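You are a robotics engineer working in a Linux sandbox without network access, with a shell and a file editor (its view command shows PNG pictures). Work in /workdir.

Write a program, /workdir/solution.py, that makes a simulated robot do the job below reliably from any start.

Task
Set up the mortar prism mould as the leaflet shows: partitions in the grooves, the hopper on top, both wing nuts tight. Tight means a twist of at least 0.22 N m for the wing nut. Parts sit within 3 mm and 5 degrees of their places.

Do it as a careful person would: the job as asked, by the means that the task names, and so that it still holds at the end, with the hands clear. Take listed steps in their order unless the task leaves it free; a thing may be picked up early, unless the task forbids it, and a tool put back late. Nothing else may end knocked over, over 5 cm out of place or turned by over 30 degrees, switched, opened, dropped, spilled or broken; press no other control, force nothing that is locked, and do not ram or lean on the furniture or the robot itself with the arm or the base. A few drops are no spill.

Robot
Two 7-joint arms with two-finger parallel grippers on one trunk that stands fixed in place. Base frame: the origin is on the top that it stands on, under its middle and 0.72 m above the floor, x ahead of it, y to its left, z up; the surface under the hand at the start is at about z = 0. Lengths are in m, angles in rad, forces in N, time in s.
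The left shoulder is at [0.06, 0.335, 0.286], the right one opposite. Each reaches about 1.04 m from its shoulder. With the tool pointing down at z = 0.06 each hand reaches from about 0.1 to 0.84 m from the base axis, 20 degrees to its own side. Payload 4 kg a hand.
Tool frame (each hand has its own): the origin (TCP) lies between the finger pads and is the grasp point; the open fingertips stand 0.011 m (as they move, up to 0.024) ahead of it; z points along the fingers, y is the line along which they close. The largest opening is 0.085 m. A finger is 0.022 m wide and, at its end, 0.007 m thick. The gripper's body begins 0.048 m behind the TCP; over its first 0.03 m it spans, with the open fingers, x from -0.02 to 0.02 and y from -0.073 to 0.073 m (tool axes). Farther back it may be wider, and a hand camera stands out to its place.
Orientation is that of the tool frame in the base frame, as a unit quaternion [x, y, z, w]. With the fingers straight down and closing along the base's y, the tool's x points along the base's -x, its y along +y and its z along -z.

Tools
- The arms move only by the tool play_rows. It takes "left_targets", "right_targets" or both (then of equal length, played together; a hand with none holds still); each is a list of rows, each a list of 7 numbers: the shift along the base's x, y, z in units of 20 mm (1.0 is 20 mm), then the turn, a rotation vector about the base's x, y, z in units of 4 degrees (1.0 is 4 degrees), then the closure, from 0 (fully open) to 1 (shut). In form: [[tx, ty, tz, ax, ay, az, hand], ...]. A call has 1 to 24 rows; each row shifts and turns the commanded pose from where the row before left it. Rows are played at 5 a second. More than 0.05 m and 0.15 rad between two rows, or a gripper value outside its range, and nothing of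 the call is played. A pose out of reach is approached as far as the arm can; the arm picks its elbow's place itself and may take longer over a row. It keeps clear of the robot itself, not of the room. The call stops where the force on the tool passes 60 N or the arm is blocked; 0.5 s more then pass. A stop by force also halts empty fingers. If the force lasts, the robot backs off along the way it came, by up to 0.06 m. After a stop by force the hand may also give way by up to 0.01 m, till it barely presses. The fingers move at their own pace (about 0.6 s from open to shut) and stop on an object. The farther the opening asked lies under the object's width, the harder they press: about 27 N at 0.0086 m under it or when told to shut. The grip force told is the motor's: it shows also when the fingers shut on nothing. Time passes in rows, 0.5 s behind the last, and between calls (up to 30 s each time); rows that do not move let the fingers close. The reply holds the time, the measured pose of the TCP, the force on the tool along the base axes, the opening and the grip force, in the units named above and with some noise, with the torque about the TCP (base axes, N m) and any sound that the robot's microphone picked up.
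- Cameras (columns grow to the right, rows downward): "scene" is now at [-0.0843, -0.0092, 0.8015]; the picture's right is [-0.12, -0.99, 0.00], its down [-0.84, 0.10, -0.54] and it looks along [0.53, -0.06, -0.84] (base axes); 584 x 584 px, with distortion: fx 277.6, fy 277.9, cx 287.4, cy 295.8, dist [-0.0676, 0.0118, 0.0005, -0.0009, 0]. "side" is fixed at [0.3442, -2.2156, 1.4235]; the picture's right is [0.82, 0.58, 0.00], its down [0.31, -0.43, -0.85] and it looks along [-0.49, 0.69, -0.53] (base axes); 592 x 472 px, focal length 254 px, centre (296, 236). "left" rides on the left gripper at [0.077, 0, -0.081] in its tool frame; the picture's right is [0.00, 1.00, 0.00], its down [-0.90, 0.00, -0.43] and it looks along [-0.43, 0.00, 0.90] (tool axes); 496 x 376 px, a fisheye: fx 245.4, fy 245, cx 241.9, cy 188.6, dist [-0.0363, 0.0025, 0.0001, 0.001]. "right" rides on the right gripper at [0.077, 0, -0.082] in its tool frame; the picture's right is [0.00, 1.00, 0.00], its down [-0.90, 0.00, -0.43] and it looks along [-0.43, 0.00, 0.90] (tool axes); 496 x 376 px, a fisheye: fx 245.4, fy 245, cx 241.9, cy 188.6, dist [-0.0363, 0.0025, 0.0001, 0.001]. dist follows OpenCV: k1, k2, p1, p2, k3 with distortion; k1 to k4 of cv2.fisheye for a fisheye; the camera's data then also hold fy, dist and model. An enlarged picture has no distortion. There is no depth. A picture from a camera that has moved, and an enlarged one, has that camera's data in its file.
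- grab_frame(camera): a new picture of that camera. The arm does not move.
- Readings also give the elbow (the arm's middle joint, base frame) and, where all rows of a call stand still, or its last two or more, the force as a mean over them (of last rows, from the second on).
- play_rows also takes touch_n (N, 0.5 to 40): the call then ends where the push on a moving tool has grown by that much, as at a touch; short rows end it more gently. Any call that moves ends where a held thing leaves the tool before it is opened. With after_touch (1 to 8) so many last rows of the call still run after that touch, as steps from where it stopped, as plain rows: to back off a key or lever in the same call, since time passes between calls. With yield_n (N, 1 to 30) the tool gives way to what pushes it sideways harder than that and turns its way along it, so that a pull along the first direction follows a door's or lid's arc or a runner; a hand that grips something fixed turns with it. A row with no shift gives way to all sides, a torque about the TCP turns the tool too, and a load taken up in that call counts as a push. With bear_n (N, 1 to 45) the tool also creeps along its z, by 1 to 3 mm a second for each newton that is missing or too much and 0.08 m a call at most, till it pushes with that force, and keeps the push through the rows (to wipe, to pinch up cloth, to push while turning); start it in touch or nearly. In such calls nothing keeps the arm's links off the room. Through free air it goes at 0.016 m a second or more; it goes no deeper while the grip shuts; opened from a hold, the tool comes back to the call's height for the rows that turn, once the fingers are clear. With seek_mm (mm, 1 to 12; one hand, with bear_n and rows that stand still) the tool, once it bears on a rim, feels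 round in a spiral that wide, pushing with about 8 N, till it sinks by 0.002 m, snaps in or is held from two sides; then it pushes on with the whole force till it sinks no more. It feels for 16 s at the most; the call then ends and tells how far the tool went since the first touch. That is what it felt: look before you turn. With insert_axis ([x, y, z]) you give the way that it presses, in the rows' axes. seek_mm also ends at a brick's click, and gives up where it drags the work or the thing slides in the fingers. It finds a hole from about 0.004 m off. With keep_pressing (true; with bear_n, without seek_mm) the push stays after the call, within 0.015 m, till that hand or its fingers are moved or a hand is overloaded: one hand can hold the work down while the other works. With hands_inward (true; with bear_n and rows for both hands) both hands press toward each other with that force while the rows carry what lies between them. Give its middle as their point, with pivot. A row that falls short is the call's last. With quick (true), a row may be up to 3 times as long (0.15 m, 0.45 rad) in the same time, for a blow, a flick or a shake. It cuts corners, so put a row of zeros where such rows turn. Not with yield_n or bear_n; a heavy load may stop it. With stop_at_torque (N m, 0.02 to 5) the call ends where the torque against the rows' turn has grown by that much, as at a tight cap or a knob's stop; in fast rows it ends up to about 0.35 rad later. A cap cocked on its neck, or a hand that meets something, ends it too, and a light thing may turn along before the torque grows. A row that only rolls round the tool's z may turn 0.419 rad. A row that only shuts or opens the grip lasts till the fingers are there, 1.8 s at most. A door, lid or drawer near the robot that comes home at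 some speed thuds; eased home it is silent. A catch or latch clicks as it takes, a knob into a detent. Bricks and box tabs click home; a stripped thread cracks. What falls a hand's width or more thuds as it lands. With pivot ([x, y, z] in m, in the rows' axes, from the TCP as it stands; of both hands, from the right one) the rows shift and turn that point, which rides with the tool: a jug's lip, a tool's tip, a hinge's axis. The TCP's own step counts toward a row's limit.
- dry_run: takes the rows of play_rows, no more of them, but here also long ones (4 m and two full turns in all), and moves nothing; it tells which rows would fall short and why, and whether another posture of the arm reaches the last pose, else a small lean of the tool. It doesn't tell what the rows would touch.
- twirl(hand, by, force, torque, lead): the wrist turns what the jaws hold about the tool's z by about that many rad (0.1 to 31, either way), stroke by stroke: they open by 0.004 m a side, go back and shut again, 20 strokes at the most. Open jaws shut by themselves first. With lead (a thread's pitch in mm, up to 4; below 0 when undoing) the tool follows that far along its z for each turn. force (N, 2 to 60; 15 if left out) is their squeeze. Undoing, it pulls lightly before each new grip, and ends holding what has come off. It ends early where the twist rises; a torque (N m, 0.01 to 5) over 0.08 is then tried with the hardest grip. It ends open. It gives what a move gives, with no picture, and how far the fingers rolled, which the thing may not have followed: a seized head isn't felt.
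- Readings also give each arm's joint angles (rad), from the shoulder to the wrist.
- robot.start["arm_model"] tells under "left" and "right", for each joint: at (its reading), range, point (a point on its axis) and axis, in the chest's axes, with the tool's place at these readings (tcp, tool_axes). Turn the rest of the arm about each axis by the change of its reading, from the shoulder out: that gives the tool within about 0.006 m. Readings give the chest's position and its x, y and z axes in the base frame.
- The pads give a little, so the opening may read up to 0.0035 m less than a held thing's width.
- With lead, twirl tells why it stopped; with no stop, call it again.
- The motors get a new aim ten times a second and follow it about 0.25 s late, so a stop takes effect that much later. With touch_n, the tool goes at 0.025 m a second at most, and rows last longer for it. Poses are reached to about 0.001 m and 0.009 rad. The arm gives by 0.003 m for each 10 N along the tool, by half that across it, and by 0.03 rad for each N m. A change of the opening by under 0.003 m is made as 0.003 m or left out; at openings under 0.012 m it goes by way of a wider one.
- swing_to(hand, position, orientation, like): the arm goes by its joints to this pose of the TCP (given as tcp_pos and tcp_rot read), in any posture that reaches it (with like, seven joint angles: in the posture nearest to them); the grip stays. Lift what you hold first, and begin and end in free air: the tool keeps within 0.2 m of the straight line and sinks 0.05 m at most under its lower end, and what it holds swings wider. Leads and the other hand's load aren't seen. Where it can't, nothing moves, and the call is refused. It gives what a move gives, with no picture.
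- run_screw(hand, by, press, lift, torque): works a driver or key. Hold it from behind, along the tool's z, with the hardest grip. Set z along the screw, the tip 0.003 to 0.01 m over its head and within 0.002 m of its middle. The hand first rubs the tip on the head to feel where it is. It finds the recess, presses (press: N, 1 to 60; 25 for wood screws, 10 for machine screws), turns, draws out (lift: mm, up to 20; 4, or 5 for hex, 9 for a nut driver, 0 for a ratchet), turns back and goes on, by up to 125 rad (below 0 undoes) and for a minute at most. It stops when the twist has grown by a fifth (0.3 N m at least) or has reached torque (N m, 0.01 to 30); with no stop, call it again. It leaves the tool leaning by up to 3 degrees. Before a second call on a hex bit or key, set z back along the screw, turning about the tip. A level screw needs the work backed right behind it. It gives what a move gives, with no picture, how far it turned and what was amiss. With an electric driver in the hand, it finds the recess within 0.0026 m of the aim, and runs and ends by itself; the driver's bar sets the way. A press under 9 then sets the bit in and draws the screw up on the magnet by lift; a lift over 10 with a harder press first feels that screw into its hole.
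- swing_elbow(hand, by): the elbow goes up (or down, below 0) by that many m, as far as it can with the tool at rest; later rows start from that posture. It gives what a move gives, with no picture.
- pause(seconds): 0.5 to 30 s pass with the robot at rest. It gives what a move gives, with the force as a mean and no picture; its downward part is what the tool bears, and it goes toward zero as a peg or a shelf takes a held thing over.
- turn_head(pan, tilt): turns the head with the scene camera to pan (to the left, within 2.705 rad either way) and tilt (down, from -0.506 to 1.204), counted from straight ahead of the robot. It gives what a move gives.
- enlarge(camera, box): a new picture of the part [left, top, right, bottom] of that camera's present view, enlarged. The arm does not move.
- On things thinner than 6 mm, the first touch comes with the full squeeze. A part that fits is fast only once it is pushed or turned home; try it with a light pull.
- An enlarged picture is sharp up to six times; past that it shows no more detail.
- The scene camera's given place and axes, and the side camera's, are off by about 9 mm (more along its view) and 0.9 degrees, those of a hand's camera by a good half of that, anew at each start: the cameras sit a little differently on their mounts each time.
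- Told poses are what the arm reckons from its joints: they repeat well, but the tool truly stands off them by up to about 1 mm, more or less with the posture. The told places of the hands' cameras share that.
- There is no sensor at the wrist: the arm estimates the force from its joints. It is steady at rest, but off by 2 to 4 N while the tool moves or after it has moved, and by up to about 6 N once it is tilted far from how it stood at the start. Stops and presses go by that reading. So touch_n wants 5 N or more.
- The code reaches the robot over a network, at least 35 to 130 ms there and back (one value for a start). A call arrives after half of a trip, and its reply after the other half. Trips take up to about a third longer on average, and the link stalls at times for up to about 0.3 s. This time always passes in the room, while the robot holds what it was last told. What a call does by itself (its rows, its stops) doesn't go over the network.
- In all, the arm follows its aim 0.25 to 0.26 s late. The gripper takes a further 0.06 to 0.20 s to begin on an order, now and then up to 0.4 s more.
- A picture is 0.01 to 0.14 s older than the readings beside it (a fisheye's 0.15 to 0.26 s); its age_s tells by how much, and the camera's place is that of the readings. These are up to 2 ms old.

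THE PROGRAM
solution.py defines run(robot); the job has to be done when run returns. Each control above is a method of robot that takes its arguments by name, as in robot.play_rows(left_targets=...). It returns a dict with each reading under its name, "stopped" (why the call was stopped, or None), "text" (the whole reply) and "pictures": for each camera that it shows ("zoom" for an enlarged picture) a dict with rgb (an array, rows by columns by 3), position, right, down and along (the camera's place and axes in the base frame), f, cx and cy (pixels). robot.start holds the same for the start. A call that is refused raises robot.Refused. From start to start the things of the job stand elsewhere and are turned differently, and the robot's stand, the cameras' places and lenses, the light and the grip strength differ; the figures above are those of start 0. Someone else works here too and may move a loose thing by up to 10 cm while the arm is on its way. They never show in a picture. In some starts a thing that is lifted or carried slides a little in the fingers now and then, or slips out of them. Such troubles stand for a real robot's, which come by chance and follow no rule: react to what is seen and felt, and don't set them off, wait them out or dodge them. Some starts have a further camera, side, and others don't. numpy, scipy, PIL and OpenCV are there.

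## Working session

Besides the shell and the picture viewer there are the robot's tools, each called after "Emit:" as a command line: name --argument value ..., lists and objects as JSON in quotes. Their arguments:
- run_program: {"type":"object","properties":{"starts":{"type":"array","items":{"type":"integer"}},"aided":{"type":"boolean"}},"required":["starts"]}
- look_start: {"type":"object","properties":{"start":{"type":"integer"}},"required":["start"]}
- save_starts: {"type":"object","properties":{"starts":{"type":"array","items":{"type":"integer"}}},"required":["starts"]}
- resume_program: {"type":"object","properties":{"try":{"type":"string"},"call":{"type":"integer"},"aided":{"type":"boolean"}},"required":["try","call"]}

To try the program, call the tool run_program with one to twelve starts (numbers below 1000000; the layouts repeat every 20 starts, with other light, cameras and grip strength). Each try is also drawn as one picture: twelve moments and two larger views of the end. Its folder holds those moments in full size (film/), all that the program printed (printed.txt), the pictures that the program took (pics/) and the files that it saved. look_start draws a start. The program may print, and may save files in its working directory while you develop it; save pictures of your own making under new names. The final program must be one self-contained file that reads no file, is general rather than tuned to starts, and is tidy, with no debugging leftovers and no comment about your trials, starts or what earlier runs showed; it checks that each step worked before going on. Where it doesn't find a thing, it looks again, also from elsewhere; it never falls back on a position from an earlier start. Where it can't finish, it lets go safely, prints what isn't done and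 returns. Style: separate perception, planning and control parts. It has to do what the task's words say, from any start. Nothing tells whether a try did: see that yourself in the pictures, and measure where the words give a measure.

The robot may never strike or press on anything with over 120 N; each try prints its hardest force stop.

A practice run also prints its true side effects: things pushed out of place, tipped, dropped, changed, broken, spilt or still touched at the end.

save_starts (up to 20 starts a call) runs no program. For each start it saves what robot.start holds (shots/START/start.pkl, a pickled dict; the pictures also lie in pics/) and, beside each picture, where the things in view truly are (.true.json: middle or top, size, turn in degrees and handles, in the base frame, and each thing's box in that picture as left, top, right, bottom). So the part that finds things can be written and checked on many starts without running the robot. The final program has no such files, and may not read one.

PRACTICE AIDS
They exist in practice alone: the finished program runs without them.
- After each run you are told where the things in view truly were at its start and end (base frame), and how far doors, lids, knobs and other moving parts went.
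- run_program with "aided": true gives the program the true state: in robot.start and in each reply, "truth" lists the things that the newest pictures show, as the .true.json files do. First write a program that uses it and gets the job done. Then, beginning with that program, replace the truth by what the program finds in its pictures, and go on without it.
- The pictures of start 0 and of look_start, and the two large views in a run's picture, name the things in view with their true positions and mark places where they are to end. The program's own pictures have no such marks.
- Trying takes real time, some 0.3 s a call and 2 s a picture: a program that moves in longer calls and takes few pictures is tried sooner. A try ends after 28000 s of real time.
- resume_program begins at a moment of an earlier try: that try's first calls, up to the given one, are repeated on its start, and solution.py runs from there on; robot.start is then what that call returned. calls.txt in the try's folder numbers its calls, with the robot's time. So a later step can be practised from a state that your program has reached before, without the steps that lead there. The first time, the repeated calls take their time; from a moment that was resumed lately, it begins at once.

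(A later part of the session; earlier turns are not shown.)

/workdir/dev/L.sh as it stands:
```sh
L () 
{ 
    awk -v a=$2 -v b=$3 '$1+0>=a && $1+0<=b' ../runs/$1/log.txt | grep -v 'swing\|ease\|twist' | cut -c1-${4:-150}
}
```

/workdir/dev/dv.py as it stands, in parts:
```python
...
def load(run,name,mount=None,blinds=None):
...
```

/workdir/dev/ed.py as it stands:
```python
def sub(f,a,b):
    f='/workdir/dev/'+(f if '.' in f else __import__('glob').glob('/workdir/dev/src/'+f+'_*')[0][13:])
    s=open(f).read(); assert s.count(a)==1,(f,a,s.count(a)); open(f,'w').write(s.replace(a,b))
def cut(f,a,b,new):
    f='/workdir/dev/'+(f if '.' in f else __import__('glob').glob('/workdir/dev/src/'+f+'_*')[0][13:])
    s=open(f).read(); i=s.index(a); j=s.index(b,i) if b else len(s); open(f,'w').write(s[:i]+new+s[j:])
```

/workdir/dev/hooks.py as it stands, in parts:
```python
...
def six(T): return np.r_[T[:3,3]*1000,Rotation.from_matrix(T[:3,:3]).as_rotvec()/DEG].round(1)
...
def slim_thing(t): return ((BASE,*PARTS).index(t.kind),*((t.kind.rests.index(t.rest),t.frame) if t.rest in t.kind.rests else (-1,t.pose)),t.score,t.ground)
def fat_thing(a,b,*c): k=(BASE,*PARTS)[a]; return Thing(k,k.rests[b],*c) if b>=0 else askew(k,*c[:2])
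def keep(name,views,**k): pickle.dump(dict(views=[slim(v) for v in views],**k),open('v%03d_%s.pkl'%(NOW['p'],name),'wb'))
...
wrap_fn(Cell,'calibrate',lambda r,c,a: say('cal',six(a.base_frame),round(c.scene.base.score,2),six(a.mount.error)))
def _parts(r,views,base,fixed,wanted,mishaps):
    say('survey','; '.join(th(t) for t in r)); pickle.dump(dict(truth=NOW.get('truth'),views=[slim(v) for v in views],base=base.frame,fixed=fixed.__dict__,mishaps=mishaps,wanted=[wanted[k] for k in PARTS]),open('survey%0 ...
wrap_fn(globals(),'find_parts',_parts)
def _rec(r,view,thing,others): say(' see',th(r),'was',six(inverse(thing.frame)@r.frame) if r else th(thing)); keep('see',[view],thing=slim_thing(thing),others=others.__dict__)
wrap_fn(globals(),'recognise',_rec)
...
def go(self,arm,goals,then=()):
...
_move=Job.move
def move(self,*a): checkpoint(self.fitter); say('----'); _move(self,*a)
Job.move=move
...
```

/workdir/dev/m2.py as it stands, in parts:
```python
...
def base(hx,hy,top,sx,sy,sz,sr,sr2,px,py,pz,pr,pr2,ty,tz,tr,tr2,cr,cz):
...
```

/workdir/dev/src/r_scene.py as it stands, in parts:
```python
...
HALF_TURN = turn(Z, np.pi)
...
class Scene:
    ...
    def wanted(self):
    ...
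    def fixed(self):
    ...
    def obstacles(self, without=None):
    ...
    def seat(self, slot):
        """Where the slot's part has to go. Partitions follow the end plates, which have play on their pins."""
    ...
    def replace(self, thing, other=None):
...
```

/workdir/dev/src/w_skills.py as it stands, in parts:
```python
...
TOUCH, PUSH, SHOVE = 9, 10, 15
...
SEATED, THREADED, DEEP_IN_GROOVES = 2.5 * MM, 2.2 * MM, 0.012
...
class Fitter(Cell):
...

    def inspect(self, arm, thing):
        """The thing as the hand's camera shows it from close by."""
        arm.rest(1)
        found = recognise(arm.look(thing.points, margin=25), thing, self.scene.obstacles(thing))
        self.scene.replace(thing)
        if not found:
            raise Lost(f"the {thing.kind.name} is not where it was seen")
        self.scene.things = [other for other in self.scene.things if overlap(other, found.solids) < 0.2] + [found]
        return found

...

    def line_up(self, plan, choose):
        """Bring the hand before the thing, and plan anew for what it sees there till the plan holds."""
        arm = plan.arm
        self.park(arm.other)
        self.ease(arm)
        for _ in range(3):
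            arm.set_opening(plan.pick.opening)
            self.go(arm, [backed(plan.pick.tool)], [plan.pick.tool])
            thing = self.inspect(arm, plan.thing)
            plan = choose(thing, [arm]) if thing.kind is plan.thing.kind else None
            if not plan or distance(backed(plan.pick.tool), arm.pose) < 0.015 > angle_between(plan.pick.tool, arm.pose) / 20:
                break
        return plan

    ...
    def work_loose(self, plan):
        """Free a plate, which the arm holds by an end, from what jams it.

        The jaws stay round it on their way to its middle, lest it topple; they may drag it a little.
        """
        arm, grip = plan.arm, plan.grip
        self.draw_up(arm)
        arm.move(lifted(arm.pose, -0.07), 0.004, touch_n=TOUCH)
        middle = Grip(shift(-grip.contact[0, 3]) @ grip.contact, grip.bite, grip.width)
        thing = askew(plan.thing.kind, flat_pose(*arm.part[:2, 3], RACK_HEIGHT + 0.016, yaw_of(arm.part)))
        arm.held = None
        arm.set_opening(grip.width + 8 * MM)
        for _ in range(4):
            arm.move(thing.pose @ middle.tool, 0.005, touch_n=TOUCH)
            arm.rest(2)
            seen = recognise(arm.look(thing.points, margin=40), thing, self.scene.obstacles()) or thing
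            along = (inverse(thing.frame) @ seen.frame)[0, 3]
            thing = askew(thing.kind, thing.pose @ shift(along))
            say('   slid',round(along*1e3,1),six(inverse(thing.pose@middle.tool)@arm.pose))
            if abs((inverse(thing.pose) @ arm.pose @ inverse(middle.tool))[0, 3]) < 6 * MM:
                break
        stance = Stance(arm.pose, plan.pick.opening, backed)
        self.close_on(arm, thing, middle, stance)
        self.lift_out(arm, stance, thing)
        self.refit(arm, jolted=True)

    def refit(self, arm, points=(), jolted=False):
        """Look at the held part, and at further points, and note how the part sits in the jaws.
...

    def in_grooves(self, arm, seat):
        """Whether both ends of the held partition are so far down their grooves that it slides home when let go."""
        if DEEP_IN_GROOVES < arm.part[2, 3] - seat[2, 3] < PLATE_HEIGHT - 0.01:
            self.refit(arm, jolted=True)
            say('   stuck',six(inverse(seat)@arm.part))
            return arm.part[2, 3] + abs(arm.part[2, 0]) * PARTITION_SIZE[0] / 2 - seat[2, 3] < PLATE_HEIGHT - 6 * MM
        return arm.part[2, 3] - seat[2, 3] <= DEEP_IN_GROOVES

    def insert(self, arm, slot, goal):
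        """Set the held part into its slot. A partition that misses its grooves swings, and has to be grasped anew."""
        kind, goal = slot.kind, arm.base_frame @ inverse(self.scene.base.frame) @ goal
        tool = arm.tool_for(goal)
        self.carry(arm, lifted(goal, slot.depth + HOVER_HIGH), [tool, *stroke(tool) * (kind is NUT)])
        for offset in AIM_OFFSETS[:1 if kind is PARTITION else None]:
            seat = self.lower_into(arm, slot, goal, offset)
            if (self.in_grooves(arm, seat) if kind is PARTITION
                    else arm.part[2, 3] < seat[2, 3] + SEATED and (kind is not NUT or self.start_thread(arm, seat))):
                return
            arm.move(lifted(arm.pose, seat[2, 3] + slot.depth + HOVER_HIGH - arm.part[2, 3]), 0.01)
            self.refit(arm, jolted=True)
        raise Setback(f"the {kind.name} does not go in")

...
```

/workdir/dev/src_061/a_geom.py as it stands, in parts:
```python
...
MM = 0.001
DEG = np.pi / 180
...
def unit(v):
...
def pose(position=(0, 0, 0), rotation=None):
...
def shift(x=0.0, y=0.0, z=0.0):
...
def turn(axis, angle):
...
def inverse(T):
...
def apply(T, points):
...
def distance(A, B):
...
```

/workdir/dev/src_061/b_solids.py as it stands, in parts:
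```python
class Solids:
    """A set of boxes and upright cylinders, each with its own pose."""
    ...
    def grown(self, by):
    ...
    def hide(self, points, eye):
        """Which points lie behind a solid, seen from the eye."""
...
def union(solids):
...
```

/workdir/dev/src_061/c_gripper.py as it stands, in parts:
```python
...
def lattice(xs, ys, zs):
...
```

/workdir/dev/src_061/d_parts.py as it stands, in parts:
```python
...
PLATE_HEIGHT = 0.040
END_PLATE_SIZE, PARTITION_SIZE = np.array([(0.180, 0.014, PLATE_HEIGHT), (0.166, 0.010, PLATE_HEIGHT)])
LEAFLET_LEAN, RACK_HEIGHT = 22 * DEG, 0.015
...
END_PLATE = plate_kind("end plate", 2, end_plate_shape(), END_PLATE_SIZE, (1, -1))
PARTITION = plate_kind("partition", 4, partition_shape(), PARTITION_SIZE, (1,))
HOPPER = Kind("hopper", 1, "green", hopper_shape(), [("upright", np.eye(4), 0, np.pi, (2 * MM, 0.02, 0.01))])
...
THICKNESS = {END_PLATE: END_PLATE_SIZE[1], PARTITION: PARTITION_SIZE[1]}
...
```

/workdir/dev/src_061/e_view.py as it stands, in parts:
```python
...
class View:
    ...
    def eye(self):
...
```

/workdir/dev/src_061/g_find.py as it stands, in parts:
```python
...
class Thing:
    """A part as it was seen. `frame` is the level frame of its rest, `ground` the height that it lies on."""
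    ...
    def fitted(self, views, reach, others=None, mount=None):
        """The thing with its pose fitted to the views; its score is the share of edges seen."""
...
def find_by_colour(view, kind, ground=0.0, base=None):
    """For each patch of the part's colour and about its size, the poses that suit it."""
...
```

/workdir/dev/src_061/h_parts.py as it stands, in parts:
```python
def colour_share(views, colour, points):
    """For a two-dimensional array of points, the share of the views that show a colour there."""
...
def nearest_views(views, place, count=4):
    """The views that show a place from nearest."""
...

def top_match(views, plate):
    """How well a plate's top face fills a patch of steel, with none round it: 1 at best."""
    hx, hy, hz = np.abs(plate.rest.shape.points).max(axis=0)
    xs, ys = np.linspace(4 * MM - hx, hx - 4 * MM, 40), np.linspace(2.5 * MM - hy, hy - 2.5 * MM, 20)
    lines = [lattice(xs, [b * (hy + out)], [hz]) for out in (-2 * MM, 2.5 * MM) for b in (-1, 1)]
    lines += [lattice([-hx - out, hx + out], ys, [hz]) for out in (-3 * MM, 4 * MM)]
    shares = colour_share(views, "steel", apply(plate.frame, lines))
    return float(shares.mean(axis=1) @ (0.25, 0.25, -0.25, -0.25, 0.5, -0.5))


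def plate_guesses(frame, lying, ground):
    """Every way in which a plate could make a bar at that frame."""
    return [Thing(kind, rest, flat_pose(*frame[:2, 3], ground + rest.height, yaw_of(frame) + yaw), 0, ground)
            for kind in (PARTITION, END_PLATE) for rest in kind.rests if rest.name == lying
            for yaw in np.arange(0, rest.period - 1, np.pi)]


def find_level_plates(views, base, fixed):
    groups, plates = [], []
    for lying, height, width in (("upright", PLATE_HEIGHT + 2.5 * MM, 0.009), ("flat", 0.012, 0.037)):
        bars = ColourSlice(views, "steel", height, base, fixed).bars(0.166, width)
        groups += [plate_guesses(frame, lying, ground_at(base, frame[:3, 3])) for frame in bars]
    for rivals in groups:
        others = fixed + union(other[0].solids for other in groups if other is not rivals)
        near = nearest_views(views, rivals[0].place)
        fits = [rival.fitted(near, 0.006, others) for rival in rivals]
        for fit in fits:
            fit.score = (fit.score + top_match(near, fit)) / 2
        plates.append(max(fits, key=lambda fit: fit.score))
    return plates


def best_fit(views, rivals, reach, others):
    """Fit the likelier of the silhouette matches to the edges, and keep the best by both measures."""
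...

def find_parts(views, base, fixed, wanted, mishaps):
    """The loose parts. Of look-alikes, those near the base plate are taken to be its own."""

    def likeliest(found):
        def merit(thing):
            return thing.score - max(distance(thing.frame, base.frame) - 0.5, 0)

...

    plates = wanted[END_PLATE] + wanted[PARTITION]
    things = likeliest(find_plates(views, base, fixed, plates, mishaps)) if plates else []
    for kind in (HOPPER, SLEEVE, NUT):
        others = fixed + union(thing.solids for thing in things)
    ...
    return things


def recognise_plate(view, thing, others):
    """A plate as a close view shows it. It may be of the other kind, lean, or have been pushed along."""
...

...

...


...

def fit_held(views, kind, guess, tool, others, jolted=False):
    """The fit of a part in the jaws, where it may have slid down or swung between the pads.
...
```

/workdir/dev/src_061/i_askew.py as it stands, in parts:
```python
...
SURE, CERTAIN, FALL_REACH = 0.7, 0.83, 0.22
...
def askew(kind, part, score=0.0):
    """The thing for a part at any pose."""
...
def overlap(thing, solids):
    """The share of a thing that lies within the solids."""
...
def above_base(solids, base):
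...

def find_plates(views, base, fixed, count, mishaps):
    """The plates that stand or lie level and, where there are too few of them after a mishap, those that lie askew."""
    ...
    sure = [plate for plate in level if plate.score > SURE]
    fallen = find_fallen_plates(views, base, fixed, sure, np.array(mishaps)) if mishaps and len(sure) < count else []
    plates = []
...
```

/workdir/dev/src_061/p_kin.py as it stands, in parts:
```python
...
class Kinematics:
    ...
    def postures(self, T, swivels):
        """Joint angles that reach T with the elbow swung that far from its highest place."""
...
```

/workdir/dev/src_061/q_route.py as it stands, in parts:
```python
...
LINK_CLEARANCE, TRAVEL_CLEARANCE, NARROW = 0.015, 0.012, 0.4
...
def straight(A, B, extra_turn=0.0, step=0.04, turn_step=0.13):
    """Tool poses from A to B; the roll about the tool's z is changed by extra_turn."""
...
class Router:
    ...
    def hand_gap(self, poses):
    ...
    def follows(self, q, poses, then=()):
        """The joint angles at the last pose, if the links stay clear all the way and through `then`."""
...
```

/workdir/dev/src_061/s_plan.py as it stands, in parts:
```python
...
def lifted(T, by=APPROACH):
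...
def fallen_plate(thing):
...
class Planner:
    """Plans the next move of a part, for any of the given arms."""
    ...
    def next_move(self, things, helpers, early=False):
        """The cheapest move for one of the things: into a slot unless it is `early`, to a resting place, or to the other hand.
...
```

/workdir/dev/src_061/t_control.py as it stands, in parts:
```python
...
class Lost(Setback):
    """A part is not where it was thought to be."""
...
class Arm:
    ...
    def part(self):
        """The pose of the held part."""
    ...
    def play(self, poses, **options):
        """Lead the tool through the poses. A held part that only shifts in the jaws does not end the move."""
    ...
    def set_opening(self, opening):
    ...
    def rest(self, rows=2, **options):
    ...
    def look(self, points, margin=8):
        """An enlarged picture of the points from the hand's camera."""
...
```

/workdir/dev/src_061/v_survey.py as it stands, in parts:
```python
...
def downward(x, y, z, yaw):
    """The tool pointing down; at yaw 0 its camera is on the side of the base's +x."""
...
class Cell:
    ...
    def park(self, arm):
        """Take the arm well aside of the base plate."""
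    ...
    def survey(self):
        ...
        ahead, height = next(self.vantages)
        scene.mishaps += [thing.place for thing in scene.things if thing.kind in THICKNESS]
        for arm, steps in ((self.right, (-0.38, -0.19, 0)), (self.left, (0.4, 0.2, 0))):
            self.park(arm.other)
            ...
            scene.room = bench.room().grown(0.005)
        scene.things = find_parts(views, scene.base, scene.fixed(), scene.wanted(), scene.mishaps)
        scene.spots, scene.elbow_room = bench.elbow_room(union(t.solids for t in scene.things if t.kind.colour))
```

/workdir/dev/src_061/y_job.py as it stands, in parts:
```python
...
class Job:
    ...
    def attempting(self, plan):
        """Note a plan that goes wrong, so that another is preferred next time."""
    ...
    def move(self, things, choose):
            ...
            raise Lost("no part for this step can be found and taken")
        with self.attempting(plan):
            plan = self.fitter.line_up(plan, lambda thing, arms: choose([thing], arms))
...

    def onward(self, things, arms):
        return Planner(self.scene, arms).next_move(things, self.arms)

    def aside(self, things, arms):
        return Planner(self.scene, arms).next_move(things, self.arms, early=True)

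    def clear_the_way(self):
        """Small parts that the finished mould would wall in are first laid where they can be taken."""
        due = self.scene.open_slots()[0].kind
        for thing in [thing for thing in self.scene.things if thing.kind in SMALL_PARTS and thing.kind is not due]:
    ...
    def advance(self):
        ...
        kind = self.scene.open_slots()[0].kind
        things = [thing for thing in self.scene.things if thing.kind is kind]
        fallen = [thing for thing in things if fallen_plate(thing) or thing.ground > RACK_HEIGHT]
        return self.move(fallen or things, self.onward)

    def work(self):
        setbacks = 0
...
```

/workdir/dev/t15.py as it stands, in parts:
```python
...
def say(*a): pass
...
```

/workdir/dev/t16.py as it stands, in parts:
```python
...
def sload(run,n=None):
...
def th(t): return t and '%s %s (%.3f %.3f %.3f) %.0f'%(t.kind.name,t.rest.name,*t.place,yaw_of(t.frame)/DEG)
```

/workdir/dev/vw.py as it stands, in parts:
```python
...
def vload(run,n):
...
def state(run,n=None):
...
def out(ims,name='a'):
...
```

```bash
cd /workdir/dev; export OMP_NUM_THREADS=1; python3 - <<'E'
from ed import *
cut('h','def top_match(','def plate_guesses(','''def steel_at_top(views, plate):
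    """The share of steel along the long and the short sides of a plate's top face: just inside, and just outside."""
    hx, hy, hz = np.abs(plate.rest.shape.points).max(axis=0)
    xs, ys = np.linspace(4 * MM - hx, hx - 4 * MM, 40), np.linspace(2.5 * MM - hy, hy - 2.5 * MM, 40)
    sides = [lattice(xs[::2], [-hy - out, hy + out], [hz]) for out in (-2 * MM, 2.5 * MM)]
    ends = [lattice([-hx - out, hx + out], ys[::2], [hz]) for out in (-3 * MM, 4 * MM)]
    return colour_share(views, "steel", apply(plate.frame, sides + ends)).mean(axis=1)


def still_there(views, plate):
    """Whether steel shows where the top face of a level plate was seen before."""
    return plate.rest.name != "askew" and steel_at_top(nearest_views(views, plate.place), plate)[0] > 0.45


''')
sub('h','fit.score = (fit.score + top_match(near, fit)) / 2','fit.score = (fit.score + steel_at_top(near, fit) @ (0.5, -0.5, 0.5, -0.5)) / 2')
sub('h','''def find_parts(views, base, fixed, wanted, mishaps):
    """The loose parts. Of look-alikes, those near the base plate are taken to be its own."""
''','''def find_parts(views, base, fixed, wanted, mishaps, unmoved):
    """The loose parts. Of look-alikes, those near the base plate are taken to be its own."""
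''')
sub('h','find_plates(views, base, fixed, plates, mishaps)','find_plates(views, base, fixed, plates, mishaps, unmoved)')
cut('i','def find_plates(','    fallen = ','''def find_plates(views, base, fixed, count, mishaps, unmoved):
    """The plates that stand or lie level. Too few are made up from those known to be unmoved, then from those that lie askew."""
    level = find_level_plates(views, base, fixed)
    taken = above_base(fixed, base) + union(plate.solids.grown(2 * MM) for plate in level if plate.score > SURE)
    missed = [Thing(plate.kind, plate.rest, plate.frame, SURE, plate.ground) for plate in unmoved if overlap(plate, taken) < 0.2]
    level += missed[:max(count - sum(plate.score > SURE for plate in level), 0)]
    sure = [plate for plate in level if plate.score >= SURE]
''')
sub('v','''        scene.mishaps += [thing.place for thing in scene.things if thing.kind in THICKNESS]
''','')
sub('v','''        scene.things = find_parts(views, scene.base, scene.fixed(), scene.wanted(), scene.mishaps)
''','''        plates = [thing for thing in scene.things if thing.kind in THICKNESS]
        unmoved = [plate for plate in plates if still_there(views, plate)]
        scene.mishaps += [plate.place for plate in plates if plate not in unmoved]
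        scene.things = find_parts(views, scene.base, scene.fixed(), scene.wanted(), scene.mishaps, unmoved)
''')
cut('h','def recognise_plate(','def fit_held(','''def recognise_plate(views, thing, others):
    """A plate as close views show it. It may be of the other kind, lean, or have been pushed along."""
    def best_of(rivals):
        fits = [rival.fitted(views, 0.01, others).fitted(views, 0.003, others) for rival in rivals]
        return max(fits, key=lambda fit: fit.score + 0.03 * (fit.kind is thing.kind) - 0.08 * (fit.rest.name == "askew"))

    def level(plate):
        return plate_guesses(plate.frame, "upright" if abs(plate.pose[2, 2]) > 0.7 else "flat", plate.ground)

    def in_any_way(plate):
        turns = (PARTITION, np.eye(4)), (END_PLATE, np.eye(4)), (END_PLATE, HALF_TURN)
        found = best_of([plate] + level(plate))
        if found.score < CERTAIN or found.rest.name == "askew":
            found = best_of([found] + [askew(kind, found.pose @ S @ turn(X, lean * DEG)) for kind, S in turns for lean in (0, -15, 15)])
        return best_of([found] + level(found)) if found.rest.name == "askew" else found

    found = in_any_way(thing)
    if found.score < CERTAIN:
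        pushed = best_of(Thing(thing.kind, thing.rest, thing.frame @ shift(along * MM), 0, thing.ground) for along in range(-60, 61, 12))
        found = max(found, in_any_way(pushed), key=lambda fit: fit.score - distance(fit.frame, thing.frame))
    return found


def recognise(views, thing, others):
    """A thing as close views show it, or None if it is not about where it was."""
    kind, frame = thing.kind, thing.frame
    if kind in THICKNESS:
        found = recognise_plate(views, thing, others)
    elif kind is HOPPER:
        found = thing.fitted(views, 0.01, others).fitted(views, 0.003, others)
    else:
        near = [poses for poses in find_by_colour(views[-1], kind, thing.ground) if distance(poses[0].frame, frame) < 0.03]
        rivals = min(near, key=lambda poses: distance(poses[0].frame, frame), default=[])
        fits = filter(None, [best_fit(views, rivals, 0.002, others), thing.fitted(views, 0.004, others)])
        found = max((fit.fitted(views, 0.001, others) for fit in fits), key=lambda fit: fit.score)
    return found if found.score > 0.5 else None


''')
cut('w','    def inspect(self','    def line_up(','''    def side_views(self, arm, plate):
        """From one place a plate's height and lean hardly show, so the hand swings aside about it, if it has room, and back."""
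        start, router = arm.pose, self.router(arm)
        for angle in (0.4, -0.4, 0.25, -0.25):
            poses = straight(start, lifted(plate.frame @ turn(X, angle) @ inverse(plate.frame) @ start, 0.01))
            if router.hand_gap(poses).min() > TRAVEL_CLEARANCE and router.follows(arm.joints, poses) is not None:
                arm.play(poses)
                arm.rest(1)
                view = arm.look(plate.points, margin=25)
                arm.move(start)
                return [view]
        return []

    def inspect(self, arm, thing):
        """The thing as the hand's camera shows it from close by."""
        views = self.side_views(arm, thing) if thing.kind in THICKNESS else []
        arm.rest(1)
        found = recognise([*views, arm.look(thing.points, margin=25)], thing, self.scene.obstacles(thing))
        self.scene.replace(thing)
        if not found:
            raise Lost(f"the {thing.kind.name} is not where it was seen")
        self.scene.things = [other for other in self.scene.things if overlap(other, found.solids.grown(2 * MM)) < 0.2] + [found]
        return found

    def look_closer(self, thing):
        """Inspect a thing from above, or from nearer the middle of the bench, where the least of it is hidden."""
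        arm = min(self.arms, key=lambda arm: np.linalg.norm(arm.kinematics.shoulder - thing.place))
        self.park(arm.other)
        solids, router = self.scene.obstacles(thing), self.router(arm)
        inward = unit((self.scene.base.place + 0.1 * X - thing.place) * (1, 1, 0))
        goals = [downward(*thing.place + height * Z + aside * inward, yaw)
                 for height, aside in ((0.14, 0), (0.19, 0), (0.16, 0.07), (0.19, 0.12)) for yaw in np.arange(8) * np.pi / 4]
        goals = [T for T in goals if router.hand_gap([T])[0] > TRAVEL_CLEARANCE and len(router.postures(T))]
        goals.sort(key=lambda T: solids.hide(thing.points, (T @ arm.lens_in_tool)[:3, 3]).mean() + distance(T, thing.frame))
        self.go(arm, goals[:10])
        return self.inspect(arm, thing)

''')
sub('w','recognise(arm.look(thing.points, margin=40), thing','recognise([arm.look(thing.points, margin=40)], thing')
cut('y','    def move(self','        with self.attempting(plan):','''    def closer_looks(self, things):
        """Each of the things as a closer look shows it, if a hand can get there."""
        for thing in things:
            with contextlib.suppress(Blocked):
                yield self.fitter.look_closer(thing)

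    def move(self, things, choose):
        plan = choose(things, self.arms)
        if not plan:
            self.scene.mishaps += [thing.place for thing in (self.scene.base, *things)]
            plan = next(filter(None, (choose([thing], self.arms) for thing in self.closer_looks(things))), None)
        if not plan:
            raise Lost("no part for this step can be found and taken")
''')
cut('y','    def onward(self','    def aside(','''    def onward(self, things, arms):
        """The next move toward a slot. Parts that have fallen go first, unless they have thwarted several plans."""
        planner = Planner(self.scene, arms)
        fallen = [thing for thing in things if (fallen_plate(thing) or thing.ground > RACK_HEIGHT)
                  and sum(distance(plan.thing.frame, thing.frame) < 0.04 for plan in self.scene.failures) < 4]
        return (planner.next_move(fallen, self.arms)
                or planner.next_move([thing for thing in things if thing not in fallen], self.arms))

''')
cut('y','''        things = [thing for thing in self.scene.things if thing.kind is kind]
''','    def work(self','''        return self.move([thing for thing in self.scene.things if thing.kind is kind], self.onward)

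''')
sub('hooks.py','def _parts(r,views,base,fixed,wanted,mishaps):','def _parts(r,views,base,fixed,wanted,mishaps,unmoved):')
sub('hooks.py',"mishaps=mishaps,wanted","mishaps=mishaps,unmoved=[slim_thing(t) for t in unmoved],wanted")
sub('hooks.py',"keep('see',[view],thing","keep('see',view,thing")
E
grep -n "top_match" src/*.py; sed -n 1,60p src/b_solids.py
```

```text
class Solids:
    """A set of boxes and upright cylinders, each with its own pose."""

    def __init__(self, poses=(), halves=(), rounds=()):
        self.poses = np.array(poses, float).reshape(-1, 4, 4)
        self.halves = np.array(halves, float).reshape(-1, 3)
        self.rounds = np.array(rounds, bool)

    def __add__(self, other):
        return Solids(np.concatenate([self.poses, other.poses]),
                      np.concatenate([self.halves, other.halves]),
                      np.concatenate([self.rounds, other.rounds]))

    def __len__(self):
        return len(self.poses)

    def at(self, T):
        return Solids(T @ self.poses, self.halves, self.rounds)

    def grown(self, by):
        return Solids(self.poses, self.halves + by, self.rounds)

    def only(self, keep):
        return Solids(self.poses[keep], self.halves[keep], self.rounds[keep])

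    def corners(self):
        """Sixteen points round each solid, whose hull is the solid."""
        a = np.arange(8) * np.pi / 4 + np.pi / 8
        ring = np.array([(x, y, z) for z in (-1, 1) for x, y in 1.04 * np.stack([np.cos(a), np.sin(a)], axis=1)])
        local = np.where(self.rounds[:, None, None], ring, np.sign(ring)) * self.halves[:, None]
        return local @ self.poses[:, :3, :3].transpose(0, 2, 1) + self.poses[:, None, :3, 3]

    def _local(self, points):
        return (points[None] - self.poses[:, None, :3, 3]) @ self.poses[:, :3, :3]

    def gaps(self, points):
        """Signed distances, one row for each solid and one column for each point."""
        local = np.abs(self._local(points))
        over = local - self.halves[:, None]
        if self.rounds.any():
            radial = np.hypot(local[self.rounds, :, 0], local[self.rounds, :, 1])
            over[self.rounds, :, 0] = radial - self.halves[self.rounds, :1]
            over[self.rounds, :, 1] = -1.0
        a, b, c = over[..., 0], over[..., 1], over[..., 2]
        outside = np.sqrt(np.maximum(a, 0) ** 2 + np.maximum(b, 0) ** 2 + np.maximum(c, 0) ** 2)
        return outside + np.minimum(np.maximum(np.maximum(a, b), c), 0)

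    def hide(self, points, eye):
        """Which points lie behind a solid, seen from the eye."""
        if not len(self):
            return np.zeros(len(points), bool)
        start = self._local(eye[None])
        way = self._local(points) - start
        way = np.where(np.abs(way) < 1e-9, 1e-9, way)
        a, b = (-self.halves[:, None] - start) / way, (self.halves[:, None] - start) / way
        enter, leave = np.minimum(a, b).max(axis=2), np.maximum(a, b).min(axis=2)
        if self.rounds.any():
            s, w = start[self.rounds, :, :2], way[self.rounds, :, :2]
```

```bash
cd /workdir/dev; source L.sh; grep -n "SETB" ../runs/061_start123/log.txt | cut -c1-150; grep -h "lowered" ../runs/06[01]_*/log.txt -B1 | grep -A1 "truth" | grep lowered | awk '{gsub(/[\[\]]/," "); printf "%s(%s,%s,%s) ", $7,$11,$12,$13} END {print ""}' | fold -w 200
```

```text
155: 355 p67 674s SETBACK Lost('the partition does not sit right')
168: 417 p84 837s SETBACK Lost('no part for this step can be found and taken')
195: 507 p107 986s SETBACK Lost('the partition does not sit right')
2.6(-0.4,0.,-5.1) 6.8(0.7,0.3,-5.3) 1.5(-0.1,2.7,-2.6) -0.2(0.5,1.9,-5.2) 0.8(2.3,-0.8,-5.1) 0.2(1.5,-0.9,-5.9) 0.1(0.1,-1.6,-6.) -0.4(1.3,-0.8,-5.9) 0.2(2.6,-1.2,-4.9) 1.3(1.7,-1.5,-3.4) -0.4(1.5,-1.
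4,-5.9) 13.8(2.1,-6.3,-4.1) 3.4(-0.2,-0.4,-5.5) 2.1(1.1,1.3,-5.8) 2.1(-1.,0.,-3.9) 2.5(-0.7,1.8,-3.3) 1.2(-0.6,0.,-5.8) 0.4(3.2,0.6,-5.8) 0.(2.3,0.9,-4.4) -0.3(1.3,0.1,-4.2) 0.5(1.1,0.4,-2.6) 0.9(-0.6
,0.7,-1.2) 2.8(-1.4,-0.6,-7.5) -0.(-1.2,1.1,-4.4) 1.(-1.7,-2.2,-4.3) -0.6(-1.1,0.3,-7.3) -0.(-0.1,-0.7,-6.6) 0.3(0.,-1.3,-7.4) -0.2(-1.3,0.3,-3.1) 0.6(-0.8,0.4,-3.3) 0.8(1.1,-0.2,-4.1) -0.(-0.7,0.6,-4
.4) 1.8(0.4,0.,-4.1) 0.4(0.3,-2.2,-5.4) 0.(-0.1,-2.4,-5.8) -0.4(-0.5,-1.4,-1.6) 0.8(2.3,-1.5,-2.2) 0.4(-0.7,-2.1,-4.8) 1.1(-2.6,-0.2,-5.) 0.5(1.,-0.2,-5.3) 1.3(-1.6,-3.3,-3.9) 
```

```bash
cd /workdir/dev; source L.sh; L 061_start123 335 356 170 | grep -v "seated?\|mould"; echo; L 061_start123 485 508 170 | grep -v "seated?\|mould"; grep -h "lowered" ../runs/06[01]_*/log.txt | wc -l; grep -B3 "lowered" ../runs/06[01]_*/log.txt | grep -A2 " felt" | grep lowered | awk '{gsub(/[\[\]]/," "); printf "%s ", $8} END {print ""}' | fold -w 200
```

```text
 337 p61 649s   held [-0.3 -0.9 -9.2  0.1 -0.   0.3] 0.97 154
 341 p63 651s   held [-0.3  0.1 -0.2 -0.1  0.  -0. ] 0.97 155
 342 p63 657s    nosed [-0.7 -0.9 -0.6 -0.2 -3.7 -0.2] [ 1.3 -3.1 -3.6] [-0.16, 0.21, 0.12]
 343 p63 662s    felt [-0.5  0.5 -8.8 -0.1  0.1  0. ] [ 2.8 -3.8 -3.7] [0.29, 0.21, 0.15]
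 344 p64 662s      truth [([0.36, -0.092, 0.062], -91.0, 0)] [ 0.3591 -0.0922  0.0635]
 347 p64 666s   lowered [ 0.7  0.9 13.8  0.2 -0.2 -0.3] [ 2.1 -6.3 -4.1]
 350 p66 667s   held [-0.1  0.2 -3.5 -0.2  0.4 -0.1] 0.95 179
 350 p66 667s    stuck [ 0.6  1.  10.4  0.   0.2 -0.4]
 355 p67 674s   misfit partition [ 0.4174 -0.0103 10.099 ] 0.4
 355 p67 674s SETBACK Lost('the partition does not sit right')

 486 p101 959s   grasp w=0.0099 21.8
 493 p103 964s   held [ 0.2 -0.7 -1.1  0.1  0.  -0.3] 0.98 158
 497 p105 967s   held [ 0.  -0.1  0.   0.   0.  -0.2] 0.98 157
 498 p105 972s    nosed [-2.7 -0.1 -1.   0.2 -3.5 -0.2] [-2.1 -1.  -7. ] [0.17, 0.03, -0.14]
 499 p105 977s    felt [ 0.6  0.8 -8.8 -0.4  0.3  0.1] [ 0.1 -0.7 -5.9] [0.13, 0.08, -0.08]
 500 p106 977s      truth [([0.358, -0.09, 0.06], -89.0, 1)] [ 0.359  -0.0903  0.0628]
 502 p106 981s   lowered [ 0.1  0.3  3.4 -0.4  0.3  0.1] [-0.2 -0.4 -5.5]
 507 p107 986s   misfit partition [-0.4059  0.8067  3.7059] 0.9
 507 p107 986s SETBACK Lost('the partition does not sit right')
117
2.6 6.8 1.5 -0.2 0.8 0.2 0.1 -0.4 0.2 1.3 -0.4 13.8 3.4 2.1 2.1 2.5 1.2 0.4 0. -0.3 0.5 0.9 2.8 -0. 1. -0.6 -0. 0.3 -0.2 0.6 0.8 -0. 1.8 0.4 0. -0.4 0.8 0.4 1.1 0.5 1.3 
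```

```bash
cd /workdir/dev; source L.sh; for s in 120 131; do n=$(grep -m1 " pull " ../runs/061_start$s/log.txt | awk '{print $1}'); L 061_start$s $((n-16)) $((n+75)) 150 | grep -v "seated?\|mould\|misfit" | awk '/ pull /{c++; if(c%4!=1) next} {print}' | head -40; echo; done
```

```text
  81 p21 193s   grasp w=0.0141 41.0
  93 p21 212s   grasp w=0.0141 41.0
  94 p21 212s    pull 0.2 [  1.8  -0.9 -10. ] 23.8
 102 p21 298s    pull 5.2 [  0.6  -1.9 -22.2] 23.8
 109 p21 383s    pull 9.4 [ -2.2   0.5 -21.8] 23.8
 116 p21 467s    pull 12.9 [ -3.   -0.9 -21.5] 23.8
 123 p21 552s    pull 17.0 [ -2.2  -0.9 -21.4] 23.8
 130 p21 636s    pull 20.7 [ -2.4   1.2 -21.4] 23.8
 135 p21 660s    pull 40.9 [ 0.2 -1.5 -7.2] 23.8
 140 p22 668s  see end plate askew (0.3525 0.2711 0.0371) 0 s0.63 was [ 48.6   0.6   6.1  -2.5  27.2 176.9]
 140 p22 668s    slid 48.6 [-50.2  -0.1  -0.9  -0.5  -0.   -0.1]
 143 p23 672s  see end plate askew (0.3536 0.2710 0.0316) 1 s0.56 was [ -1.1   0.7   0.6  -3.6  20.4 178.6]
 143 p23 672s    slid -1.1 [-39.9   0.1  -1.2  -0.3   0.2   0.1]
 146 p24 677s  see end plate askew (0.3508 0.2707 0.0300) 1 s0.54 was [  2.8   1.   -1.   -0.2  23.4 178.4]
 146 p24 677s    slid 2.8 [-38.8   0.   -1.7  -0.3  -0.    0. ]
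 149 p25 682s  see partition askew (0.3602 0.2681 0.0285) -179 s0.63 was [ -9.3   3.8  -2.5 -15.   -0.4  -0.3]
 149 p25 682s    slid -9.3 [-21.    0.   -0.6   0.   -0.    0.1]
 153 p25 689s SETBACK Lost('the jaws do not close on the end plate as planned')

 138 p31 243s   grasp w=0.0140 35.7
 151 p31 265s   grasp w=0.0140 35.4
 153 p31 286s    pull 3.4 [ 3.9 -0.8 -4.8] 20.5
 161 p31 372s    pull 12.0 [  2.9   1.6 -13.6] 20.5
 169 p31 458s    pull 20.3 [  0.6  -2.  -13.6] 20.5
 177 p31 543s    pull 28.7 [  2.1  -1.9 -13.9] 20.5
 185 p31 629s    pull 38.8 [  3.1   0.  -12.5] 20.5
 192 p32 659s  see end plate askew (0.2544 0.4215 0.0441) 5 s0.78 was [ 5.8 -7.3 13.1 -1.5 -2.8  5.1]
 192 p32 659s    slid 5.8 [-4.9 -0.4  4.2 -0.2 -0.2 -0. ]
 195 p33 664s  see partition askew (0.2690 0.4226 0.0469) 3 s0.80 was [14.7 -6.2 15.9  0.4 -3.   3. ]
 195 p33 664s    slid 14.7 [-12.6   0.5   8.1   0.2   0.3   0.3]
 198 p34 668s  see end plate askew (0.2675 0.4242 0.0449) -176 s0.89 was [  -1.6   -4.6   13.9    3.8   24.1 -173.7]
 198 p34 668s    slid -1.6 [ 1.4 -0.5 -1.1  0.3 -0.3 -0.2]
 199 p34 670s   grasp w=0.0140 35.7
 203 p35 674s   held [-0.2 -0.3  6.2  0.3 -9.   0.3] 0.73 228
 207 p36 680s   held [-2.7 -0.2 -0.7 -0.2  2.6  0.4] 0.74 199
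 209 p36 684s   down [ 344.6  106.8   50.1 -168.     0.9   64.4] [-2.2 -0.7 -5.9] 0.014
 213 p37 688s      truth [([0.314, 0.107, 0.032], -91.0, 0)] [0.3322 0.1064 0.032 ]
 213 p37 688s ----
 222 p38 705s  see end plate upright (0.3135 0.1078 0.0316) -1 s0.99 was [-18.7   1.4  -0.4  -0.1   0.1  -0.8]
 226 p39 709s  see end plate upright (0.3137 0.1078 0.0319) -1 s1.00 was [ 0.2  0.   0.3 -0.  -0.  -0. ]
 226 p39 709s PLAN right slot pitch-35 roll0 bite20 open30 c3.7
```

```bash
cd /workdir/dev; export OMP_NUM_THREADS=1; python3 - <<'E'
from t16 import *
ims=[]
for n in (21,22,23,25):
    d=vload('061_start120',n); ims.append(cv2.resize(d['views'][0].rgb,(400,400),interpolation=cv2.INTER_AREA))
i2=[]
for n in (31,32,33,34):
    d=vload('061_start131',n); i2.append(cv2.resize(d['views'][0].rgb,(400,400),interpolation=cv2.INTER_AREA))
out([np.vstack([np.hstack(ims),np.hstack(i2)])])
E
```

```text
(no output)
```

View /workdir/pics/a.png

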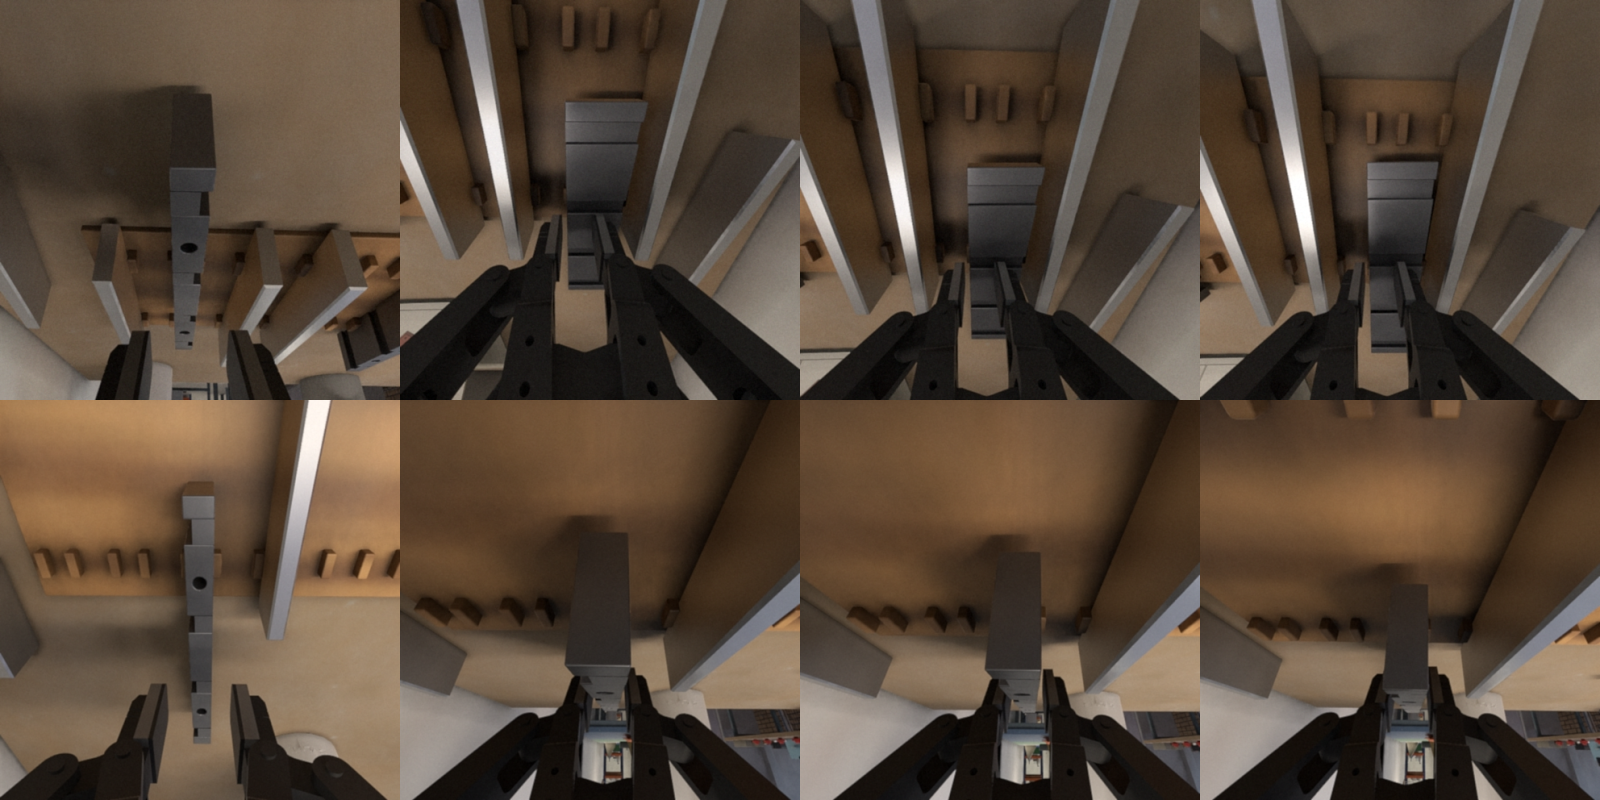

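```bash
cd /workdir/dev; export OMP_NUM_THREADS=1; python3 - <<'E'
from t16 import *
for s in (120,131):
    f=open(f'/workdir/runs/061_start{s}/trails.pkl','rb'); T=[]
    try:
        while True: T.append(pickle.load(f))
    except EOFError: pass
    i=[i for i,t in enumerate(T) if len(t[3])>=17 and abs(t[3][-1][2,3]-t[2][2,3]+.07)<.002][0]
    j=i-1
    while len(T[j][3])<=2: j-=1
    print(s,'pull from',six(T[j+1][2]))
    for t in T[i:i+4]: print(len(t[3]),six(t[2]),'->',six(t[3][-1])[:3])
    tr=sload(f'061_start{s}')['truth']; print({tuple(x['centre'])+(x['yaw'],) for x in tr.values() if 'end' in x['name']})
E
```

```text
120 pull from [ 475.6  275.6   54.     0.9 -180.    -0. ]
18 [ 472.4   274.1    87.2     1.62 -179.88   -0.54] -> [472.4 274.1  17.2]
15 [ 472.2   274.2    69.4     1.8  -179.99   -0.54] -> [401.09 272.68  51.49]
11 [ 402.7   272.6    52.4     1.98 -179.99   -0.72] -> [352.5  271.71  51.49]
8 [ 393.5   272.6    52.7     1.62 -179.76   -0.54] -> [353.57 271.73  51.49]
{(0.404, 0.274, 0.026, 91.0), (0.338, 0.098, 0.025, -90.0)}
131 pull from [177.3  429.7   46.2  171.43  -0.18 -54.5 ]
18 [184.3  429.6   88.5  171.44  -0.18 -54.09] -> [184.3 429.6  18.5]
15 [184.9  429.    45.2  171.53   0.   -54.18] -> [255.74 428.75  51.4 ]
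2 [255.1  429.2   50.8  171.48   0.   -54.34] -> [261.53 428.75  51.4 ]
4 [ 261.2   428.2    52.   -171.7     0.72   53.63] -> [276.21 428.73  51.4 ]
{(0.338, 0.298, 0.025, -90.0), (0.242, 0.43, 0.026, -90.0)}
```

```bash
cd /workdir/dev; export OMP_NUM_THREADS=1; python3 - <<'E'
from ed import *
sub('w','''        arm.move(lifted(arm.pose, -0.07), 0.004, touch_n=TOUCH)
        middle =''','''        arm.move(lifted(arm.pose, -0.06), 0.004, touch_n=SHOVE)
        say('   lowered end',six(arm.pose),arm.force)
        middle =''')
sub('w','''        arm.set_opening(grip.width + 8 * MM)
        for _ in range(4):''','''        arm.set_opening(grip.width + 8 * MM)
        arm.move(lifted(arm.pose, min((thing.pose @ middle.tool - arm.pose)[2, 3], 0)), 0.005, touch_n=TOUCH)
        for _ in range(4):''')
cut('w','    def in_grooves(self','    def insert(self','''    def push_home(self, arm, seat):
        """Push the held partition down, if both its ends are in their grooves. Returns whether they are."""
        highest = arm.part[2, 3] - seat[2, 3]
        if DEEP_IN_GROOVES < highest < PLATE_HEIGHT - 0.01:
            self.refit(arm, jolted=True)
            say('   stuck',six(inverse(seat)@arm.part))
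            highest = arm.part[2, 3] + abs(arm.part[2, 0]) * PARTITION_SIZE[0] / 2 - seat[2, 3]
        if highest > PLATE_HEIGHT - 0.01:
            return False
        arm.move(lifted(arm.pose, seat[2, 3] - arm.part[2, 3] - 0.004), 0.004, touch_n=SHOVE)
        say('   pushed',six(inverse(seat)@arm.part),arm.force)
        return True

''')
sub('w','self.in_grooves(arm, seat) if kind','self.push_home(arm, seat) if kind')
E
python3 - <<'E'
from t15 import *
for run,ns in (('061_start134',(47,48,49,50)),):
    for n in ns:
        d=vload(run,n); t0=time.time(); r=recognise(d['views'],fat_thing(*d['thing']),Solids(**d['others'])); print(run,n,th(r),'%.1fs'%(time.time()-t0))
from t16 import sload,state
for run,n,p in (('061_start131',None,63),('061_start134',None,41),('061_start138',None,44),('061_start138',None,103)):
    L=[l for l in open(f'/workdir/runs/{run}/log.txt') if ' survey ' in l and f' p{p} ' in l][0]; n=int(L.split()[0])
    d=sload(run,p); sc,_=state(run,n-1); un=[t for t in sc.things if t.kind in THICKNESS and still_there(d['views'],t)]
    t0=time.time(); r=find_plates(d['views'],d['base'],d['fixed'],d['wanted'][END_PLATE]+d['wanted'][PARTITION],d['mishaps'],un)
    print(run,p,d['wanted'][END_PLATE]+d['wanted'][PARTITION],'%.0fs'%(time.time()-t0)); [print('   ',th(t)) for t in r]
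E
```

```text
061_start134 47 partition upright (0.1732 0.3524 0.0216) -99 s0.82 tilt 0 2.3s
061_start134 48 partition upright (0.1681 0.3528 0.0229) -99 s0.85 tilt 11 0.3s
061_start134 49 partition upright (0.1717 0.3515 0.0202) -99 s0.80 tilt 1 2.3s
061_start134 50 partition upright (0.1722 0.3520 0.0221) -99 s0.82 tilt 2 2.3s
061_start131 63 4 7s
    partition upright (0.5367 0.3800 0.0203) -135 s0.87 tilt 2
    partition flat (0.3209 0.5705 0.0049) -178 s0.85 tilt 86
    partition upright (0.4849 0.4453 0.0195) -121 s0.79 tilt 4
    partition upright (0.3527 0.6209 0.0193) -168 s0.70 tilt 2
    partition upright (0.5275 -0.6940 0.0225) -90 s0.48 tilt 0
    partition upright (0.5464 -0.5030 0.0335) -90 s0.44 tilt 4
    end plate upright (0.3849 -0.7356 0.0201) 90 s0.43 tilt 6
    partition upright (0.3291 -0.5199 0.0225) -1 s0.42 tilt 1
    partition upright (0.3072 -0.5558 0.0197) 1 s0.35 tilt 1
    end plate upright (0.4348 -0.7060 0.0276) -85 s0.32 tilt 0
    partition askew (0.2747 -0.3640 0.0082) -2 s0.28 tilt 82
    partition askew (0.2652 -0.4861 0.0103) -2 s0.27 tilt 65
    partition askew (0.2728 -0.4273 0.0094) -4 s0.27 tilt 77
    partition askew (0.4574 -0.4285 0.0088) 2 s0.27 tilt 79
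    end plate upright (0.2334 -0.6353 0.0268) -90 s0.27 tilt 2
    partition upright (0.2691 -0.7507 0.0194) -90 s0.26 tilt 1
    partition askew (0.4562 -0.4854 0.0070) 2 s0.24 tilt 86
    end plate askew (0.4703 -0.3777 0.0099) -4 s0.22 tilt 84
061_start134 41 5 6s
    end plate upright (0.3378 0.2447 0.0259) -0 s0.82 tilt 0
    partition upright (0.3386 0.3320 0.0239) -0 s0.80 tilt 0
    partition upright (0.3360 0.2870 0.0251) 0 s0.76 tilt 0
    partition upright (0.4440 0.4986 0.0193) -167 s0.73 tilt 1
    partition upright (0.1728 0.3521 0.0194) -100 s0.70 tilt 2
    end plate upright (0.2372 -0.7336 0.0284) 90 s0.39 tilt 2
    partition upright (0.3877 -0.7420 0.0196) -93 s0.36 tilt 1
    partition upright (0.3345 -0.6168 0.0290) 1 s0.36 tilt 2
    partition askew (0.4256 -0.5866 0.0105) 2 s0.34 tilt 70
    partition askew (0.2675 -0.5823 0.0117) -179 s0.31 tilt 77
    partition askew (0.2773 -0.4642 0.0087) -2 s0.30 tilt 85
    partition flat (0.4608 -0.4642 0.0071) 2 s0.27 tilt 88
    end plate askew (0.2843 -0.5310 0.0145) -180 s0.26 tilt 43
    end plate upright (0.4284 -0.6954 0.0310) 89 s0.25 tilt 7
    partition upright (0.3018 -0.7219 0.0195) -95 s0.21 tilt 0
    partition askew (0.4591 -0.5327 0.0104) 8 s0.21 tilt 65
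061_start138 44 5 7s
    partition upright (0.3426 0.4052 0.0225) -1 s0.90 tilt 1
    partition upright (0.3343 0.4955 0.0223) -2 s0.89 tilt 0
    partition askew (0.3379 0.5656 0.0067) 1 s0.80 tilt 81
    end plate upright (0.3336 0.1010 0.0318) 4 s0.73 tilt 0
    partition upright (0.1521 0.4947 0.0188) -16 s0.70 tilt 1
    end plate upright (0.5340 -0.7162 0.0200) -89 s0.52 tilt 1
    partition upright (0.3893 -0.6616 0.0198) -90 s0.47 tilt 1
    partition upright (0.3327 -0.5207 0.0216) 0 s0.43 tilt 0
    end plate upright (0.2377 -0.6347 0.0263) -91 s0.33 tilt 2
    partition flat (0.4281 -0.4844 0.0085) 2 s0.31 tilt 89
    partition upright (0.4321 -0.6640 0.0321) -91 s0.30 tilt 5
    partition askew (0.3014 -0.4901 0.0115) 2 s0.29 tilt 61
    partition flat (0.4743 -0.3644 0.0040) 0 s0.29 tilt 89
    partition askew (0.2779 -0.3622 0.0090) -3 s0.28 tilt 84
    end plate upright (0.3097 -0.7012 0.0201) 91 s0.27 tilt 2
    partition askew (0.4340 -0.4321 0.0106) 3 s0.27 tilt 64
    partition askew (0.2770 -0.4268 0.0093) -5 s0.26 tilt 78
061_start138 103 4 7s
    partition upright (0.3426 0.4047 0.0229) -1 s0.89 tilt 0
    partition upright (0.3339 0.4949 0.0222) -1 s0.86 tilt 0
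    partition askew (0.3380 0.5562 0.0064) -0 s0.80 tilt 81
    partition upright (0.1532 0.4940 0.0206) -16 s0.70 tilt 2
    partition upright (0.3460 0.5383 0.0301) -0 s0.49 tilt 2
    end plate upright (0.5351 -0.7350 0.0201) -90 s0.44 tilt 0
    partition upright (0.3350 -0.5172 0.0261) 0 s0.39 tilt 0
    partition upright (0.3896 -0.6675 0.0198) -90 s0.38 tilt 1
    end plate upright (0.2384 -0.6347 0.0270) 90 s0.34 tilt 2
    partition askew (0.3004 -0.4880 0.0085) 2 s0.33 tilt 77
    partition flat (0.4284 -0.4857 0.0078) 2 s0.31 tilt 87
    end plate upright (0.3094 -0.7090 0.0201) 91 s0.30 tilt 2
    partition askew (0.2772 -0.4284 0.0083) -8 s0.28 tilt 80
    end plate upright (0.4306 -0.6309 0.0308) 90 s0.27 tilt 6
    partition askew (0.4607 -0.3641 0.0075) 2 s0.26 tilt 85
    partition askew (0.4348 -0.4269 0.0096) 0 s0.26 tilt 80
    partition askew (0.2769 -0.3664 0.0104) -7 s0.22 tilt 68
    partition upright (0.3466 -0.5610 0.0196) 176 s0.21 tilt 1
```

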